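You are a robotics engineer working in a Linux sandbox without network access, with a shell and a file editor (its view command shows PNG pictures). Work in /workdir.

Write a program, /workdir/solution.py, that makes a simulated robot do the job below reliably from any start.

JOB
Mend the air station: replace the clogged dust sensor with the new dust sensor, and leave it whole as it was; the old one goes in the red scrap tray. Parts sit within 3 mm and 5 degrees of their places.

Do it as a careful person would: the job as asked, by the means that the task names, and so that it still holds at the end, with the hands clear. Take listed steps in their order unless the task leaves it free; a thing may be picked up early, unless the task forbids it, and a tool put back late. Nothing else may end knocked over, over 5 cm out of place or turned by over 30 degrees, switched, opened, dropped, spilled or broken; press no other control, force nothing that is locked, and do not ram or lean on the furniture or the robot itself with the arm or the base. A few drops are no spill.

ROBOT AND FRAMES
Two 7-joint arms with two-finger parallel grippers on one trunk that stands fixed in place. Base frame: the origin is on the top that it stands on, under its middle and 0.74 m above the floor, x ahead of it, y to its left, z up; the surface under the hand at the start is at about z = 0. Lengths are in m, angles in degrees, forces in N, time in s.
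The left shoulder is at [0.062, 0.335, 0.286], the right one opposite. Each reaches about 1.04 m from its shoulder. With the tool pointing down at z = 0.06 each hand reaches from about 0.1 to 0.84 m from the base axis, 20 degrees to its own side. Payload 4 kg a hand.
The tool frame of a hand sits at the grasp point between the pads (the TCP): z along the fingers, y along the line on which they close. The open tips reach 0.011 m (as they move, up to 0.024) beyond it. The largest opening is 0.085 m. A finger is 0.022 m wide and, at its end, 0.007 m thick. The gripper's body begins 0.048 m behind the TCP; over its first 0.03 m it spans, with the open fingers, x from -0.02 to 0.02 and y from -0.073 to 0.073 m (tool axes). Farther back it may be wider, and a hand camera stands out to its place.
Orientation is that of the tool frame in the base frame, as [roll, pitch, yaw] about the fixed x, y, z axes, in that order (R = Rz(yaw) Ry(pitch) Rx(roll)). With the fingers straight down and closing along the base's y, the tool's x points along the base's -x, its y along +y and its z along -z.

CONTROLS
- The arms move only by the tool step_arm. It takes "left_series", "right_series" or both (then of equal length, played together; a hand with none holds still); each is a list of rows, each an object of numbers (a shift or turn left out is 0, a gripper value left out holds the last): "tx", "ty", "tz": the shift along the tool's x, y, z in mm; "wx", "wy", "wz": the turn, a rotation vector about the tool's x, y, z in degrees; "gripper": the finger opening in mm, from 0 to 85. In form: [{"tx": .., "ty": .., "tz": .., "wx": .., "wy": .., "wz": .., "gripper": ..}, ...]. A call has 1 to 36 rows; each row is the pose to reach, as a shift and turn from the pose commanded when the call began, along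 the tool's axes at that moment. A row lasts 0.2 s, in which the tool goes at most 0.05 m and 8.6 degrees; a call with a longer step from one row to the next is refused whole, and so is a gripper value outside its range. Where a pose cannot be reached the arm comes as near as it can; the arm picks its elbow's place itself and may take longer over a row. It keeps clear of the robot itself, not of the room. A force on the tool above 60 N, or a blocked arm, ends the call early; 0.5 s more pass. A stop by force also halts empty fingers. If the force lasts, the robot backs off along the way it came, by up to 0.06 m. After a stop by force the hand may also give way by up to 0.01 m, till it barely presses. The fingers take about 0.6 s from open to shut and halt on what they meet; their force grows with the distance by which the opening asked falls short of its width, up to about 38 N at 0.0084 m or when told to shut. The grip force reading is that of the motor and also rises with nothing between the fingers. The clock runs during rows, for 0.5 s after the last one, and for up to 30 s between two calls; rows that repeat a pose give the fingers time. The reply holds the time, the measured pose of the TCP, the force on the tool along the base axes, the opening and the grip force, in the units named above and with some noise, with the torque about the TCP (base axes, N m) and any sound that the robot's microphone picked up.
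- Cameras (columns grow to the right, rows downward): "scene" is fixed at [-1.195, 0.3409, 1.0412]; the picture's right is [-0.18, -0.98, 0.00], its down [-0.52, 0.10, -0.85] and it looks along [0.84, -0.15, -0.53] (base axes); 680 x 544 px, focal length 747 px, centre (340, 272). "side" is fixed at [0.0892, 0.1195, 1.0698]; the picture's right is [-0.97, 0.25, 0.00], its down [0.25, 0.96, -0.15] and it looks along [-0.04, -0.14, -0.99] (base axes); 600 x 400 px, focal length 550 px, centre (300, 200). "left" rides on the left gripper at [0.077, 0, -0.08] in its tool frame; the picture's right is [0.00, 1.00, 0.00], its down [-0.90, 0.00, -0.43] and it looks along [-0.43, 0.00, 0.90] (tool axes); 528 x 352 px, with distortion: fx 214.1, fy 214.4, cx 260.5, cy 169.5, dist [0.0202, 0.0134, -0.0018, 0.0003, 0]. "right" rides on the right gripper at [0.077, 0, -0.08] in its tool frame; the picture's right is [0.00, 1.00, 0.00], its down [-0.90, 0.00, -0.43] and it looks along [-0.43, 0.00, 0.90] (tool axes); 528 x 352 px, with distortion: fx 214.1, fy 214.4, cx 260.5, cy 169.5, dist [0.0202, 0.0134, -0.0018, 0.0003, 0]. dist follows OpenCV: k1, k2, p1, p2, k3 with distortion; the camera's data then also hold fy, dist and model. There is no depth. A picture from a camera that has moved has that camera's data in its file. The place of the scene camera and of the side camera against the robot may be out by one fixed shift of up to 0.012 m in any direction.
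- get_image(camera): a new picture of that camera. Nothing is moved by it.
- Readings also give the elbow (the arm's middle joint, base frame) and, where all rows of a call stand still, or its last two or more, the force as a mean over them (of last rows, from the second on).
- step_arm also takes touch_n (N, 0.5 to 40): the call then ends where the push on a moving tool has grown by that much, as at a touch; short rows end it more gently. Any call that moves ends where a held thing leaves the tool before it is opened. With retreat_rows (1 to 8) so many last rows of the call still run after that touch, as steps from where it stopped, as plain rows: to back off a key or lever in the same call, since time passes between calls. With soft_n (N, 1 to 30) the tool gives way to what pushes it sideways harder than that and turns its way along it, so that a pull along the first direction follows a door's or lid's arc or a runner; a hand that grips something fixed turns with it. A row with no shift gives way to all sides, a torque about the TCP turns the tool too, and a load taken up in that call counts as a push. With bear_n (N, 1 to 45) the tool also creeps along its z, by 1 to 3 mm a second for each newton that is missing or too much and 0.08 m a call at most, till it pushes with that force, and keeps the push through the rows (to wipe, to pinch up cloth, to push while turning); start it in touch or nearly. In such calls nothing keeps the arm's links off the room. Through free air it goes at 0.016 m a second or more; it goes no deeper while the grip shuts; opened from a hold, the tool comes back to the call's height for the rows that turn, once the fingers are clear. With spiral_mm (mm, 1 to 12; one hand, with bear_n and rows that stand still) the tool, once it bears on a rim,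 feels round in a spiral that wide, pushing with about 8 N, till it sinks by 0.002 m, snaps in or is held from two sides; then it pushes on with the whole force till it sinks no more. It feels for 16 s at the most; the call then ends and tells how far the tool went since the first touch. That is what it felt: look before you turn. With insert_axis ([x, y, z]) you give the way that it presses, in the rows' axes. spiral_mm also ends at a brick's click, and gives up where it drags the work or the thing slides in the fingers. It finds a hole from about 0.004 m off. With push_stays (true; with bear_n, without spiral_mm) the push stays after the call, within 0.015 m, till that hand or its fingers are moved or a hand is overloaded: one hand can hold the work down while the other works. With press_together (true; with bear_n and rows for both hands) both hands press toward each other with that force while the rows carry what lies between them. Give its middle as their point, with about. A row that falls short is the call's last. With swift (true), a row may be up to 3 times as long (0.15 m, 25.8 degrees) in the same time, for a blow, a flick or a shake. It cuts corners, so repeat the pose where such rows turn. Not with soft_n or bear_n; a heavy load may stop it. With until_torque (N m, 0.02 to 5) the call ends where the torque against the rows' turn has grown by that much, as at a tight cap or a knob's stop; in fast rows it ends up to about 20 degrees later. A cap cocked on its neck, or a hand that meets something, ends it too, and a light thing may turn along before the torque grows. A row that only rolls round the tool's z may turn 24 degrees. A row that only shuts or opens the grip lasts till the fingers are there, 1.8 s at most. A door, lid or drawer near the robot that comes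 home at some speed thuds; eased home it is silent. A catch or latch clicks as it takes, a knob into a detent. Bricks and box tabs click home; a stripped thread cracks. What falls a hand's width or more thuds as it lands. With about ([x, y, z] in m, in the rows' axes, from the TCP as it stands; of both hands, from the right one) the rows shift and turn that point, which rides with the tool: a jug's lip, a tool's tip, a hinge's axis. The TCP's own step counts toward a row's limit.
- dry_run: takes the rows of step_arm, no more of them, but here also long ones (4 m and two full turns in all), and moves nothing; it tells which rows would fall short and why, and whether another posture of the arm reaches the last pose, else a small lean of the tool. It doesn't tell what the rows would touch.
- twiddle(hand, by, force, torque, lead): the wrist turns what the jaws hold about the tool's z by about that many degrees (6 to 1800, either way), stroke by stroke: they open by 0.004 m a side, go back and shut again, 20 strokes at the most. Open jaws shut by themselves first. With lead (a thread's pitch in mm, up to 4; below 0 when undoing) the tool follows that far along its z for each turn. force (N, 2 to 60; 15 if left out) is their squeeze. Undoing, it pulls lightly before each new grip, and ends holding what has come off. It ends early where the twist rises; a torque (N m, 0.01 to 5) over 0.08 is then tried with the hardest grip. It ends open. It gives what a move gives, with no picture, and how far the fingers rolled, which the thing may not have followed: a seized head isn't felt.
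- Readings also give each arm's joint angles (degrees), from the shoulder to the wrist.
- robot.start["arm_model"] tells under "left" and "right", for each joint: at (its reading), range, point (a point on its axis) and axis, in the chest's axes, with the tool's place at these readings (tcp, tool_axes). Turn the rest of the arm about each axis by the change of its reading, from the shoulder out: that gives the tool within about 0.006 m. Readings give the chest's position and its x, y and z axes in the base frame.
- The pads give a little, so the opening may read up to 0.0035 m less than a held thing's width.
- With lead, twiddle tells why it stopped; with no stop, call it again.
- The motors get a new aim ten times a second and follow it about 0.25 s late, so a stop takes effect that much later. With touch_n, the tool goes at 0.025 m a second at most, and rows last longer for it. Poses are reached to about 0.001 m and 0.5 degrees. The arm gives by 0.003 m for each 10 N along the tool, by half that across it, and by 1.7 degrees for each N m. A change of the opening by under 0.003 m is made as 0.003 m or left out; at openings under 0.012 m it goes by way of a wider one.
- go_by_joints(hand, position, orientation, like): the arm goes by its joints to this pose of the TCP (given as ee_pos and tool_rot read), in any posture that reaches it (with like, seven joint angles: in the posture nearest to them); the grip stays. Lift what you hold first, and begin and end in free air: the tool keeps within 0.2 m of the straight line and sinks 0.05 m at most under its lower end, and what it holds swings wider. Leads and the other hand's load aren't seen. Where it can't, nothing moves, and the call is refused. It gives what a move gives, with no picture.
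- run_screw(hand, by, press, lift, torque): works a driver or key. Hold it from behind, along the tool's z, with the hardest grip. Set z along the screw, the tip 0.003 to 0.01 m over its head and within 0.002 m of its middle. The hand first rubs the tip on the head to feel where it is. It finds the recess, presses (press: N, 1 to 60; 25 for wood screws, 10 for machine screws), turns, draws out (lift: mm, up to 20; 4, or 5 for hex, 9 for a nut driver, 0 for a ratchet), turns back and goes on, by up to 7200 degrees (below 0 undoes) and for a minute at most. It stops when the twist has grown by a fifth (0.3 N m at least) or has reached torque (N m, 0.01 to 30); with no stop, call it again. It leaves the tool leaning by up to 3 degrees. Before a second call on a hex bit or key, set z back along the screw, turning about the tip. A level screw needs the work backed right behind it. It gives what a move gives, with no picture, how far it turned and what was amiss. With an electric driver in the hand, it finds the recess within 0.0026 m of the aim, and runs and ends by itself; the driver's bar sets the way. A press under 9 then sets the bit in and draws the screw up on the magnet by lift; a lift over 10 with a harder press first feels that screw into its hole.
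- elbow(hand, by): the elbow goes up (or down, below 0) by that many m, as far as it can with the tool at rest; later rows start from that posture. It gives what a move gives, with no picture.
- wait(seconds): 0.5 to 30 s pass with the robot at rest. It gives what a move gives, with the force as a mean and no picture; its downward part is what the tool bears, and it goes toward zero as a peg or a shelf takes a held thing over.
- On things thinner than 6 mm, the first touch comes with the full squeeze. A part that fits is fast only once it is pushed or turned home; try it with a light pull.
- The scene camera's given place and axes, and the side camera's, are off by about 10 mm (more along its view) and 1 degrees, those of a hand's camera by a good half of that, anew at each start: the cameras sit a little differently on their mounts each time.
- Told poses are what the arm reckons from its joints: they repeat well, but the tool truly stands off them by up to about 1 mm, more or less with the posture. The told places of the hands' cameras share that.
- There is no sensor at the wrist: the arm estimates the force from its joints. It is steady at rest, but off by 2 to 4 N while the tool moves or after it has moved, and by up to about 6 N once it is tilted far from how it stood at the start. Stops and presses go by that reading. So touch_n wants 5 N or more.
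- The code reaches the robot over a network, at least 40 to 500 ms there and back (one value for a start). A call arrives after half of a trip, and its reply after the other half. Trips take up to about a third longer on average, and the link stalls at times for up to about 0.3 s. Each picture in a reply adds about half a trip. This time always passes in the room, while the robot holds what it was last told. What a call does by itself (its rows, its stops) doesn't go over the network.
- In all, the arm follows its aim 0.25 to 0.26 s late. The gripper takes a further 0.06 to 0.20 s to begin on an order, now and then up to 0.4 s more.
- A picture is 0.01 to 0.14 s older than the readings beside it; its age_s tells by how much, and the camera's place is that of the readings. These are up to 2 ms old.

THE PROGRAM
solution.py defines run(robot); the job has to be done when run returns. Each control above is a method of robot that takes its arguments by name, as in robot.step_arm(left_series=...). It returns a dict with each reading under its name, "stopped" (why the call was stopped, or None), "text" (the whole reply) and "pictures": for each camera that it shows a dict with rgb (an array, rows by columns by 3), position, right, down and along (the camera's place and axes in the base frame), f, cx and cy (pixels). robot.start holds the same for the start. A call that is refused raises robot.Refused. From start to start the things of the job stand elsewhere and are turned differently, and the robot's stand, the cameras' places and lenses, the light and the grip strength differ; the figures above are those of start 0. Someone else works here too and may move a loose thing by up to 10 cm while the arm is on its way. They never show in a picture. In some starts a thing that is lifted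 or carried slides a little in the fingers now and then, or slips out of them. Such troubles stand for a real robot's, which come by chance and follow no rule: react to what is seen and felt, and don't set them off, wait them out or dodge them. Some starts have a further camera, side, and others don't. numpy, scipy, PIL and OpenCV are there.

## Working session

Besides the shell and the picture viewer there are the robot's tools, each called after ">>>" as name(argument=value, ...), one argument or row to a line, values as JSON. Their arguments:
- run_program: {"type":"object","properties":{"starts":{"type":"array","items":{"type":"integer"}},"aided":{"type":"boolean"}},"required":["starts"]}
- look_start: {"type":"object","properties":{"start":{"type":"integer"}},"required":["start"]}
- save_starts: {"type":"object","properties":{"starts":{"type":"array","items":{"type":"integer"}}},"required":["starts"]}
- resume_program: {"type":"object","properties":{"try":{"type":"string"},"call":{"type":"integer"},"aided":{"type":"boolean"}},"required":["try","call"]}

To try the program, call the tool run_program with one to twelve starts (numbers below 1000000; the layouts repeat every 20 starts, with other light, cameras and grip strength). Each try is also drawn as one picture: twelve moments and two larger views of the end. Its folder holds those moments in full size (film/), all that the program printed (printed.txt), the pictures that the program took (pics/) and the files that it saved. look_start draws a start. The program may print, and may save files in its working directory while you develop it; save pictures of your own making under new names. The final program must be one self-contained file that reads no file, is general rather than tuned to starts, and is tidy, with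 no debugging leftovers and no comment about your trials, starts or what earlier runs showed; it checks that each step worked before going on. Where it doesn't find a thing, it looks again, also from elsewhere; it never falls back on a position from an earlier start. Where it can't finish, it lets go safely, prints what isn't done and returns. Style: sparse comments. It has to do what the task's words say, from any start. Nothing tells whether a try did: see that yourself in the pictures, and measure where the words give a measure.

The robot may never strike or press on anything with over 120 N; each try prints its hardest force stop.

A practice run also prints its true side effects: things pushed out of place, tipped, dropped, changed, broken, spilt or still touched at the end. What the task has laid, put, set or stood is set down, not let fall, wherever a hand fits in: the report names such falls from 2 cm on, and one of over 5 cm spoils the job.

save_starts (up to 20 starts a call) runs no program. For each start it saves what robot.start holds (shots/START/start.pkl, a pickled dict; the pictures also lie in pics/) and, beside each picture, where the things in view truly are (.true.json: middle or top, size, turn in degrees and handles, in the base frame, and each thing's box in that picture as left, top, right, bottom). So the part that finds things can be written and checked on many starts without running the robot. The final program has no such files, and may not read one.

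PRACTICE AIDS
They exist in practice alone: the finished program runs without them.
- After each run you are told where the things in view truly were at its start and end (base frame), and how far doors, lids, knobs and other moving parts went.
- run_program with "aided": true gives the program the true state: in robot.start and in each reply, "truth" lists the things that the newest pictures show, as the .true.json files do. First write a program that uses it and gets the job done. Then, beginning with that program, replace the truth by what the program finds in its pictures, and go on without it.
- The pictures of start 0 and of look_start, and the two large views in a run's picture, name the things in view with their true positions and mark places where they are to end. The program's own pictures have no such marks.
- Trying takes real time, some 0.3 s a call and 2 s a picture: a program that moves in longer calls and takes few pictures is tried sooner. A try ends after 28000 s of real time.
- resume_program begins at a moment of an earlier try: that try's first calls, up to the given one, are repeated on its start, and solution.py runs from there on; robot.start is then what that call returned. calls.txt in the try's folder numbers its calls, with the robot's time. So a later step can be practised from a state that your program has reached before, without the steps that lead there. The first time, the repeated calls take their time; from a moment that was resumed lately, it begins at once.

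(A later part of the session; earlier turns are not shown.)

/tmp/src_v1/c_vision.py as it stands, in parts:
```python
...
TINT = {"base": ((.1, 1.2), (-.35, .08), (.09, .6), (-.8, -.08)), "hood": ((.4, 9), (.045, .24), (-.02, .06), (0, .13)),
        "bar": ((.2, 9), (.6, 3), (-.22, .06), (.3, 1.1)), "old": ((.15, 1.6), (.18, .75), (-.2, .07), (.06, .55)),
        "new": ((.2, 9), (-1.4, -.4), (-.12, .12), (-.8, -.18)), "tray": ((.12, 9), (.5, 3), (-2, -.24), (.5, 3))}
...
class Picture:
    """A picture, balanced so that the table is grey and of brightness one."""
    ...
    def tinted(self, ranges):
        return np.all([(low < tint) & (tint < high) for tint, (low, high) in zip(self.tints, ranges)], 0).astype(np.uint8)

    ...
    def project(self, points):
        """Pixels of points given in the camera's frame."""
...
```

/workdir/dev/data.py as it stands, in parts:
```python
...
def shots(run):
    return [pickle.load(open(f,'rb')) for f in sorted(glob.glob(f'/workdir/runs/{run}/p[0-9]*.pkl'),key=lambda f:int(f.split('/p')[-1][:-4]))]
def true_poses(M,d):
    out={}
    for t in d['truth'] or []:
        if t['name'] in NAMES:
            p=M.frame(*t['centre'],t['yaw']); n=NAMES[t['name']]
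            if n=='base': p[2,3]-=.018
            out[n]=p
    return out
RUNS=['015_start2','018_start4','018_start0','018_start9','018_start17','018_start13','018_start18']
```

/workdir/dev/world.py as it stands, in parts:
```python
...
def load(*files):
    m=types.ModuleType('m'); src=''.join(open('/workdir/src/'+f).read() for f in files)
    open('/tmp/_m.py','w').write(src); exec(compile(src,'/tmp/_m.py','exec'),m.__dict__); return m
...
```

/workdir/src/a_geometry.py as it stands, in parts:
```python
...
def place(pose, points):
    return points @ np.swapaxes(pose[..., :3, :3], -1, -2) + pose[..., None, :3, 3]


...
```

```bash
cd /workdir; cat dev/mock.py dev/replay.py dev/data.py dev/world.py dev/sheet.py; ls runs; ls runs/018*; ls shots/0; python -c "
import json;print(json.dumps(json.load(open('shots/0/pics/'+sorted(__import__('os').listdir('shots/0/pics'))[-1])),indent=0)[:200])" ; ls shots/0/pics
```

```text
import sys,time; sys.path.insert(0,'/workdir/dev')
from world import *
from scipy.spatial.transform import Rotation as Rot
class Mock:
    class Refused(Exception): pass
    def __init__(s,M,layout,seed=None):
        s.M=M; r,s.env,d=room_of(M,layout); s.room=r; s.P=dict(r.pose)
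        if seed is not None:
            g=np.random.default_rng(seed)
            for _ in range(500):
                Q={n:M.frame(*g.uniform(-.05,.05,2))@s.P[n]@M.frame(yaw=g.uniform(-180,180) if n!='base' else g.uniform(-25,25)) for n in ('base','new','tray')}
                ok=True
                for n,p in Q.items():
                    pts=M.place(p,M.load_spheres(n,np.eye(4))[:,:3])
                    ok&=M.trunk_distance('left',pts).min()>.025 and M.trunk_distance('right',pts).min()>.025 and M.box_distance(pts,*s.env['panel']).min()>.03 and p[0,3]>.05
                    for m,q in Q.items():
                        if m!=n: ok&=M.box_distance(pts,q,M.SIZE[m]).min()>.025
                if ok: s.P.update(Q); break
        for n in ('hood','bar','old'): s.P[n]=s.P['base']@M.frame(z=M.SEAT[n])
        s.T={}; s.w={h:.085 for h in M.HANDS}; s.held=None; s.t=0; s.gap=np.ones(3); s.calls=0; s.popped=False; s.self=1
        for h in M.HANDS:
            s.T[h]=M.frame(*d[h+'_ee_pos']); s.T[h][:3,:3]=Rot.from_euler('xyz',d[h+'_tool_rot'],degrees=True).as_matrix()
        s.start=s.reply(); s.top=0
        for h in M.HANDS: s.start[h+'_elbow']=d[h+'_elbow']
    def reply(s,stopped=None,heard=None,f=0):
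        M=s.M; r=dict(stopped=stopped,heard=heard,time=s.t); s.calls+=1
        for h in M.HANDS:
            q,e,_=M.posture(h,s.T[h][None])
            r.update({h+'_ee_pos':s.T[h][:3,3].tolist(),h+'_tool_rot':Rot.from_matrix(s.T[h][:3,:3]).as_euler('xyz',degrees=True).tolist(),h+'_opening':s.w[h],h+'_elbow':e[0].tolist(),h+'_joint angles':q[0].tolist(),h+'_wrist_force':[0,0,f]})
        return r
    def go_by_joints(s,hand,position,orientation,like):
        T=s.M.frame(*position); T[:3,:3]=Rot.from_euler('xyz',orientation,degrees=True).as_matrix(); s.T[hand]=T; s.t+=2
        s.gap=np.minimum(s.gap,envgap(s.M,s.env,hand,[T],s.w[hand])); return s.reply()
    def wait(s,seconds): return s.reply()
    def step_arm(s,touch_n=None,**kw):
        M=s.M; h=[k for k in kw if k.endswith('_series')][0][:-7]; rows=kw[h+'_series']; T0=s.T[h]; assert 1<=len(rows)<=36
        heard=None; s.t+=.5
        for r in rows:
            T=T0@M.motion(np.r_[[r.get(k,0)/1000 for k in('tx','ty','tz')],np.radians([r.get(k,0) for k in('wx','wy','wz')])])
            d=M.offset(s.T[h],T); s.t+=.2
            if np.linalg.norm(d[:3])>.05 or np.linalg.norm(d[3:])>np.radians(8.6): raise s.Refused('step %s'%d)
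            if 'gripper' in r:
                g=r['gripper']/1000
                if s.held and s.held[0]==h and g>s.w[h]: s.held=None
                if g<.005 and T[2,3]<.09 and not s.held:
                    c=[(np.linalg.norm(s.P[n][:3,3]-(T@[0,0,.015,1])[:3])-(.02 if n=='hood' else 0),n) for n in ('hood','bar','old','new')]
                    if min(c)[0]<.03:
                        n=min(c)[1]; s.held=(h,n,np.linalg.inv(T)@s.P[n]); g=float(np.abs(s.held[2][1,:3])@M.SIZE[n])
                s.w[h]=g
            if s.held and s.held[0]==h:
                n=s.held[1]; p=T@s.held[2]; floor=M.SIZE[n][2]/2
                if M.apart(p,s.P['base'])<.01: floor=M.SEAT[n]+.006
                if M.apart(p,s.P['tray'])<.03: floor+=.004
                if n=='hood' and not s.popped and p[2,3]>floor+.003: s.popped=True; heard='pop'
                if p[2,3]<floor-1e-4:
                    s.T[h]=M.raised(T,floor-p[2,3]); s.P[n]=s.T[h]@s.held[2]
                    if touch_n: return s.reply('touch',f=7)
                    if n=='hood': heard='snap'
                    continue
                s.P[n]=p; s.top=max(s.top,p[2,3]-M.SIZE[n][2]/2)
            else:
                tips=M.place(T,(lambda a:a[(a[:,3]==0)&(a[:,2]>a[:,2].max()-1e-6),:3])(M.hand_spheres(s.w[h]))); low=tips[:,2].min()
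                if M.apart(T,s.P['base'])<.1 and low<.012 and M.box_distance(tips,s.P['base'],M.SIZE['base']).min()<0:
                    s.T[h]=M.raised(T,.012-low)
                    if touch_n: return s.reply('touch',f=7)
                    continue
            s.T[h]=T
            if s.t>4: s.gap=np.minimum(s.gap,envgap(M,s.env,h,[T],s.w[h]))
        return s.reply(heard=heard)
EYES='''
def log(*a):
    if VERB: print(*a)
VERB=False
class Eyes:
    def __init__(s,arms,room):
        s.arms,s.room=arms,room; s.on={'hood':'base','bar':'base','old':'base'}; s.n=0; s.R=arms.robot
        s.local={n:frame(z=SEAT[n]) for n in s.on}
        room.note_table(s.R.room.bare,s.R.room.covered)
    def debug(s,tag): pass
    def carrier(s,n): return s.on.get(n) if s.on.get(n)=='base' else n
    def detach(s,n): s.on.pop(n,None)
    def attach(s,n,d,pose):
        s.room.pose[n]=pose
        if d: s.on[n]=d; s.local[n]=np.linalg.inv(s.room.pose[d])@pose
    def set(s,n):
        s.room.pose[n]=s.R.P[n]
        for c,p in s.on.items():
            if p==n: s.room.pose[c]=s.R.P[n]@s.local[c]
    def scan(s,hand):
        s.n+=1
        for n in ('base','new','tray'): s.set(n)
    def measure(s,hand,n): s.n+=1; s.set(n); return True
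    def is_bare(s,hand,goal): s.n+=1; return True
class Lost(Trouble): pass
'''
if __name__=='__main__':
    import traceback
    M=load('a_geometry.py','b_plan.py','d_arms.py','e_job.py'); exec(EYES,M.__dict__)
    args=[a for a in sys.argv[1:] if a!='-v']; M.VERB='-v' in sys.argv
    for a in args:
        L,*seed=a.split(':'); R=Mock(M,int(L),int(seed[0]) if seed else None); t=time.time(); err=''
        J=M.Job(R)
        try: J.run()
        except M.Trouble as e:
            err=str(e)+' @'+'/'.join(f.name for f in traceback.extract_tb(e.__traceback__)[2:])
        print(a,'cpu %.0f'%(time.time()-t),'t %.0f'%R.t,'calls',R.calls,'pics',J.eyes.n,'env',R.gap,'top %.3f'%R.top,err,flush=True)
import sys,time; sys.path.insert(0,'/workdir/dev')
from data import *
import cv2,types
M=load('a_geometry.py','b_plan.py','c_vision.py','c_z_eyes.py','d_arms.py')
np.set_printoptions(precision=1,suppress=True,linewidth=200)
def mm(v): return np.r_[1000*v[:3],np.degrees(v[3:])]
def err(p,t):
    e=t[:3,:3].T@(p[:3,3]-t[:3,3]); return np.r_[1000*e,M.wrap(M.yaw_of(p)-M.yaw_of(t),180)]
class R:
    class Refused(Exception): pass
    def get_image(s,camera): return dict(s.d['readings'],pictures={camera:s.d['pic']})
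cams=pickle.load(open('/tmp/cams.pkl','rb'))
def replay(r,verbose=True):
    S=shots(r); rob=R(); rob.start=S[0]['readings']; room=M.Room([[0,0,0]]); arms=M.Arms(rob,room); E=M.Eyes(arms,room)
    for i,d in enumerate(S,1):
        rob.d=d; arms.readings.update(d['readings']); TP=true_poses(M,d); h=d['hand']
        if arms.load and (not d['load'] or d['load'][1]!=arms.load.name):
            n=arms.load.name; arms.load=None; c=d['on'].get(n)
            E.attach(n,c,room.pose[c]@np.linalg.inv(d['pose'][c])@d['pose'][n] if c else d['pose'][n])
        if d['load']:
            if not arms.load:
                arms.load=types.SimpleNamespace(hand=d['load'][0],name=d['load'][1],width=d['load'][2],pose=d['load'][3].copy()); E.detach(arms.load.name)
            room.pose[arms.load.name]=arms.tool(arms.load.hand)@arms.load.pose
        t=time.time(); want=list(M.SIZE) if d['tag']=='scan' else [] if d['tag']=='bare' else [d['tag']]
        log=[]; ab=E.absorb
        def spy(n,f): log.append('%s s%.2f v%.2f c%.2f x%.0f'%(n,f.support,f.share,f.colour,E.surprise(n,f)[2])); ab(n,f)
        E.absorb=spy; c0=E.changes
        seen=E.look(h,*want); del E.absorb
        if d['tag']=='scan' or i<6: E.chart_table()
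        o=f"{i} {h[0]} {d['tag']} {time.time()-t:.1f}s "+'; '.join(log)
        for n in want[:1]+([arms.load.name] if arms.load else []):
            if n in TP and n in room.pose: o+=f" |{n} {err(room.pose[n],TP[n])}"
        o+=f" cam{mm(M.offset(M.motion(cams[(r,h)]),E.mount[h]))[:3] if (r,h) in cams else ''} u{1000*E.unsure(h):.1f}"
        if E.changes>c0: o+=' CHANGE'
        if E.missing: o+=f' missing {E.missing}'
        if set(want[:1])-seen: o+=' UNSEEN'
        if verbose: print(o)
    return room
if __name__=='__main__':
    for r in sys.argv[1:]:
        room=replay(r)
        cv2.imwrite(f'/tmp/tab_{r}.png',cv2.resize(np.dstack([room.bare*255,(room.to_bulky==0)*255,(room.covered&~room.bare)*255]).astype(np.uint8)[::-1,::-1],None,fx=2,fy=2,interpolation=cv2.INTER_NEAREST))
import pickle,glob,numpy as np,sys
sys.path.insert(0,'/workdir/dev')
from world import *
def shots(run):
    return [pickle.load(open(f,'rb')) for f in sorted(glob.glob(f'/workdir/runs/{run}/p[0-9]*.pkl'),key=lambda f:int(f.split('/p')[-1][:-4]))]
def true_poses(M,d):
    out={}
    for t in d['truth'] or []:
        if t['name'] in NAMES:
            p=M.frame(*t['centre'],t['yaw']); n=NAMES[t['name']]
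            if n=='base': p[2,3]-=.018
            out[n]=p
    return out
RUNS=['015_start2','018_start4','018_start0','018_start9','018_start17','018_start13','018_start18']
import json,pickle,numpy as np,sys,types
def load(*files):
    m=types.ModuleType('m'); src=''.join(open('/workdir/src/'+f).read() for f in files)
    open('/tmp/_m.py','w').write(src); exec(compile(src,'/tmp/_m.py','exec'),m.__dict__); return m
NAMES={'air station base':'base','air station hood':'hood','clamp bar':'bar','clogged dust sensor':'old','new dust sensor':'new','scrap tray':'tray'}
def truth(s):
    T={}
    for c in ('scene','side','left','right'):
        for t in json.load(open(f'/workdir/shots/{s}/pics/000_{c}.true.json'))['things']: T[t['name']]=t
    return T,pickle.load(open(f'/workdir/shots/{s}/start.pkl','rb'))
def room_of(M,s):
    T,d=truth(s)
    r=M.Room([d[h+k] for h in M.HANDS for k in ('_ee_pos','_elbow')])
    for k,n in NAMES.items():
        if k in T: r.pose[n]=M.frame(*T[k]['centre'],T[k]['yaw'])
    r.pose['base'][2,3]=.006
    r.visited=[r.pose[n][:2,3] for n in ('base','new','tray')]
    sw=np.array(T['orange power switch']['centre']); A=s not in (3,4,6,8,11,13,14,16)
    yaw=45 if A else 90
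    u=np.array([np.cos(np.radians(yaw)),np.sin(np.radians(yaw)),0]); n=np.array([u[1],-u[0],0])
    panel=(M.frame(*(sw+u*.09)[:2],.045,yaw),np.array([.56,.11,.09]))
    chart=(M.frame(*(sw+u*.086+n*.202)[:2],.187,yaw),np.array([.42,.125,.374]))
    wall=(n,(sw@n)+.264)
    P=r.cell_points(); P[...,2]=.01
    cov=(M.box_distance(P,*panel)<0)|(M.box_distance(P,*chart)<0)|(P@n>wall[1])
    leads=M.box_distance(P,M.frame(*(sw+u*.1-n*.15)[:2],.01,yaw),(.56,.17,.02))<0
    r.note_table(~cov&~leads,cov)
    return r,dict(panel=panel,chart=chart,wall=wall),d
def envgap(M,env,hand,tools,op):
    tools=np.array(tools)
    c,r,_=M.arm_spheres(hand,tools,M.hand_spheres(op),M.posture(hand,tools)[1])
    return [round(float(v),3) for v in ((M.box_distance(c,*env['panel'])-r).min(),(M.box_distance(c,*env['chart'])-r).min(),(env['wall'][1]-c@env['wall'][0]-r).min())]
import pickle,glob,cv2,numpy as np,sys
r=sys.argv[1]; sc=float(sys.argv[2]) if len(sys.argv)>2 else .6; cols=int(1900/528/sc)
fs=sorted(glob.glob(f'runs/{r}/p*.pkl'))
if len(sys.argv)>3: fs=[f for f in fs if int(f.split('/p')[-1][:-4]) in map(int,sys.argv[3:])]
ims=[]
for f in fs:
    d=pickle.load(open(f,'rb'))
    im=d['pic']['rgb'][...,::-1].copy()
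    cv2.putText(im,f"{f[-7:-4]} {d['hand']} {d['tag']} {d['load'] and d['load'][1]}",(3,20),0,0.7,(0,0,255),2)
    ims.append(cv2.resize(im,None,fx=sc,fy=sc,interpolation=cv2.INTER_AREA if sc<1 else cv2.INTER_CUBIC))
while len(ims)%cols: ims.append(ims[0]*0)
cv2.imwrite('/tmp/m.png',np.vstack([np.hstack(ims[i:i+cols]) for i in range(0,len(ims),cols)]))
002_start4
003_start4
004_start14
005_start14
006_start14
007_start14
008_start14
009_start14
010_start14
011_start14
012_start14
013_start14
014_start2
015_start2
015_start4
016_start4
017_start0
017_start17
017_start4
017_start9
018_start0
018_start13
018_start17
018_start18
018_start4
018_start9
runs/018_start0:
calls.txt
film
film.png
p01.pkl
p02.pkl
p03.pkl
p04.pkl
p05.pkl
p06.pkl
p07.pkl
p08.pkl
p09.pkl
p10.pkl
p11.pkl
p12.pkl
p13.pkl
p14.pkl
p15.pkl
p16.pkl
p17.pkl
p18.pkl
p19.pkl
p20.pkl
p21.pkl
p22.pkl
p23.pkl
p24.pkl
p25.pkl
p26.pkl
p27.pkl
p28.pkl
p29.pkl
p30.pkl
p31.pkl
p32.pkl
p33.pkl
pics
printed.txt
solution.py
trace.txt

runs/018_start13:
calls.txt
film
film.png
p01.pkl
p02.pkl
p03.pkl
p04.pkl
p05.pkl
p06.pkl
p07.pkl
p08.pkl
p09.pkl
p10.pkl
p11.pkl
p12.pkl
p13.pkl
p14.pkl
p15.pkl
p16.pkl
p17.pkl
p18.pkl
p19.pkl
p20.pkl
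p21.pkl
p22.pkl
p23.pkl
p24.pkl
p25.pkl
p26.pkl
p27.pkl
pics
printed.txt
solution.py
trace.txt

runs/018_start17:
calls.txt
film
film.png
p01.pkl
p02.pkl
p03.pkl
p04.pkl
p05.pkl
p06.pkl
p07.pkl
p08.pkl
p09.pkl
p10.pkl
p11.pkl
p12.pkl
p13.pkl
p14.pkl
p15.pkl
p16.pkl
p17.pkl
p18.pkl
p19.pkl
p20.pkl
p21.pkl
p22.pkl
p23.pkl
p24.pkl
p25.pkl
p26.pkl
p27.pkl
p28.pkl
p29.pkl
p30.pkl
p31.pkl
pics
printed.txt
solution.py
trace.txt

runs/018_start18:
calls.txt
film
film.png
p01.pkl
p02.pkl
p03.pkl
p04.pkl
p05.pkl
p06.pkl
p07.pkl
p08.pkl
p09.pkl
p10.pkl
p11.pkl
p12.pkl
p13.pkl
p14.pkl
p15.pkl
p16.pkl
p17.pkl
pics
printed.txt
solution.py
trace.txt

runs/018_start4:
calls.txt
film
film.png
p01.pkl
p02.pkl
p03.pkl
p04.pkl
p05.pkl
p06.pkl
p07.pkl
p08.pkl
p09.pkl
p10.pkl
p11.pkl
p12.pkl
p13.pkl
p14.pkl
p15.pkl
p16.pkl
p17.pkl
p18.pkl
p19.pkl
p20.pkl
p21.pkl
p22.pkl
p23.pkl
p24.pkl
p25.pkl
p26.pkl
p27.pkl
pics
printed.txt
solution.py
trace.txt

runs/018_start9:
calls.txt
film
film.png
p01.pkl
p02.pkl
p03.pkl
p04.pkl
p05.pkl
p06.pkl
p07.pkl
p08.pkl
p09.pkl
p10.pkl
p11.pkl
p12.pkl
p13.pkl
p14.pkl
p15.pkl
p16.pkl
p17.pkl
p18.pkl
p19.pkl
p20.pkl
p21.pkl
p22.pkl
p23.pkl
p24.pkl
p25.pkl
p26.pkl
p27.pkl
pics
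printed.txt
solution.py
trace.txt
pics
start.pkl
{
"time_s": 0.0,
"things": [
{
"name": "air station base",
"centre": [
0.125,
0.154,
0.024
],
"size": [
0.132,
0.08,
0.048
],
"yaw": -109.0,
"tilt": 0,
"foot_top_z": [
0.0,
0.048
],
"box": [
269,
267,
000_left.json
000_left.png
000_left.true.json
000_right.json
000_right.png
000_right.true.json
000_scene.json
000_scene.png
000_scene.true.json
000_side.json
000_side.png
000_side.true.json
```

View /workdir/start0/pics/000_scene.png

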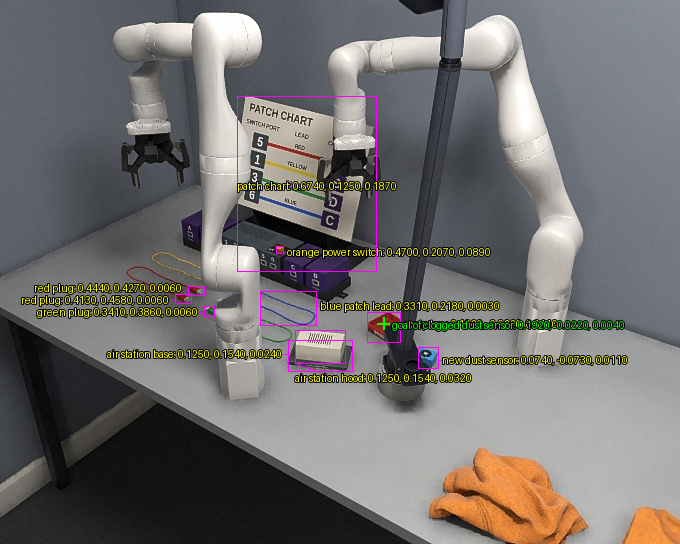

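View /workdir/start0/pics/000_right.png

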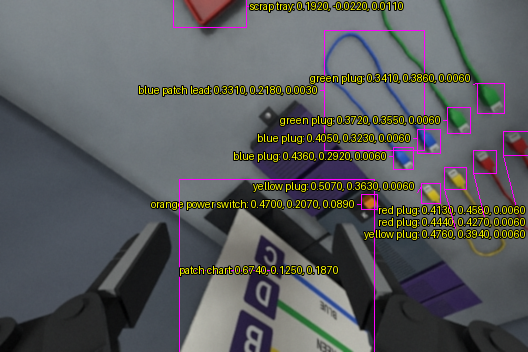

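```bash
cd /workdir; cat > /tmp/t1.py <<'E'
import sys; sys.path.insert(0,'/workdir/dev')
from data import *
import cv2
M=load('a_geometry.py','b_plan.py','c_vision.py')
ims=[]
for r in RUNS:
    got=0
    for d in shots(r):
        TP=true_poses(M,d)
        if 'old' in TP and d['on'].get('old')=='tray':
            P=M.Picture(d['pic']); c=M.place(np.linalg.inv(P.told),TP['old'][:3,3][None]); px=P.project(c)[0].astype(int)
            if 50<px[0]<470 and 50<px[1]<260 and c[0,2]<.25:
                rgb=d['pic']['rgb'][px[1]-50:px[1]+50,px[0]-50:px[0]+50].astype(np.float32)
                sl=(slice(px[1]-50,px[1]+50),slice(px[0]-50,px[0]+50))
                y=(P.layers[M.WARM]-P.layers[M.RED])[sl]
                row=[rgb[...,::-1]]+[np.dstack([np.clip(128+k*l,0,255)]*3) for l,k in ((P.layers[M.WARM][sl],200),(y,600),(P.layers[M.GREEN][sl],300))]+[np.dstack([P.tinted(M.TINT['old'])[sl]*255]*3)]
                ims.append(np.hstack(row).astype(np.uint8)); got+=1
                if got==2: break
print(len(ims))
while len(ims)%2: ims.append(ims[0]*0)
cv2.imwrite('/tmp/m.png',cv2.resize(np.vstack([np.hstack(ims[i:i+2]) for i in range(0,len(ims),2)]),None,fx=1.5,fy=1.5))
E
python /tmp/t1.py
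```

```text
10
```

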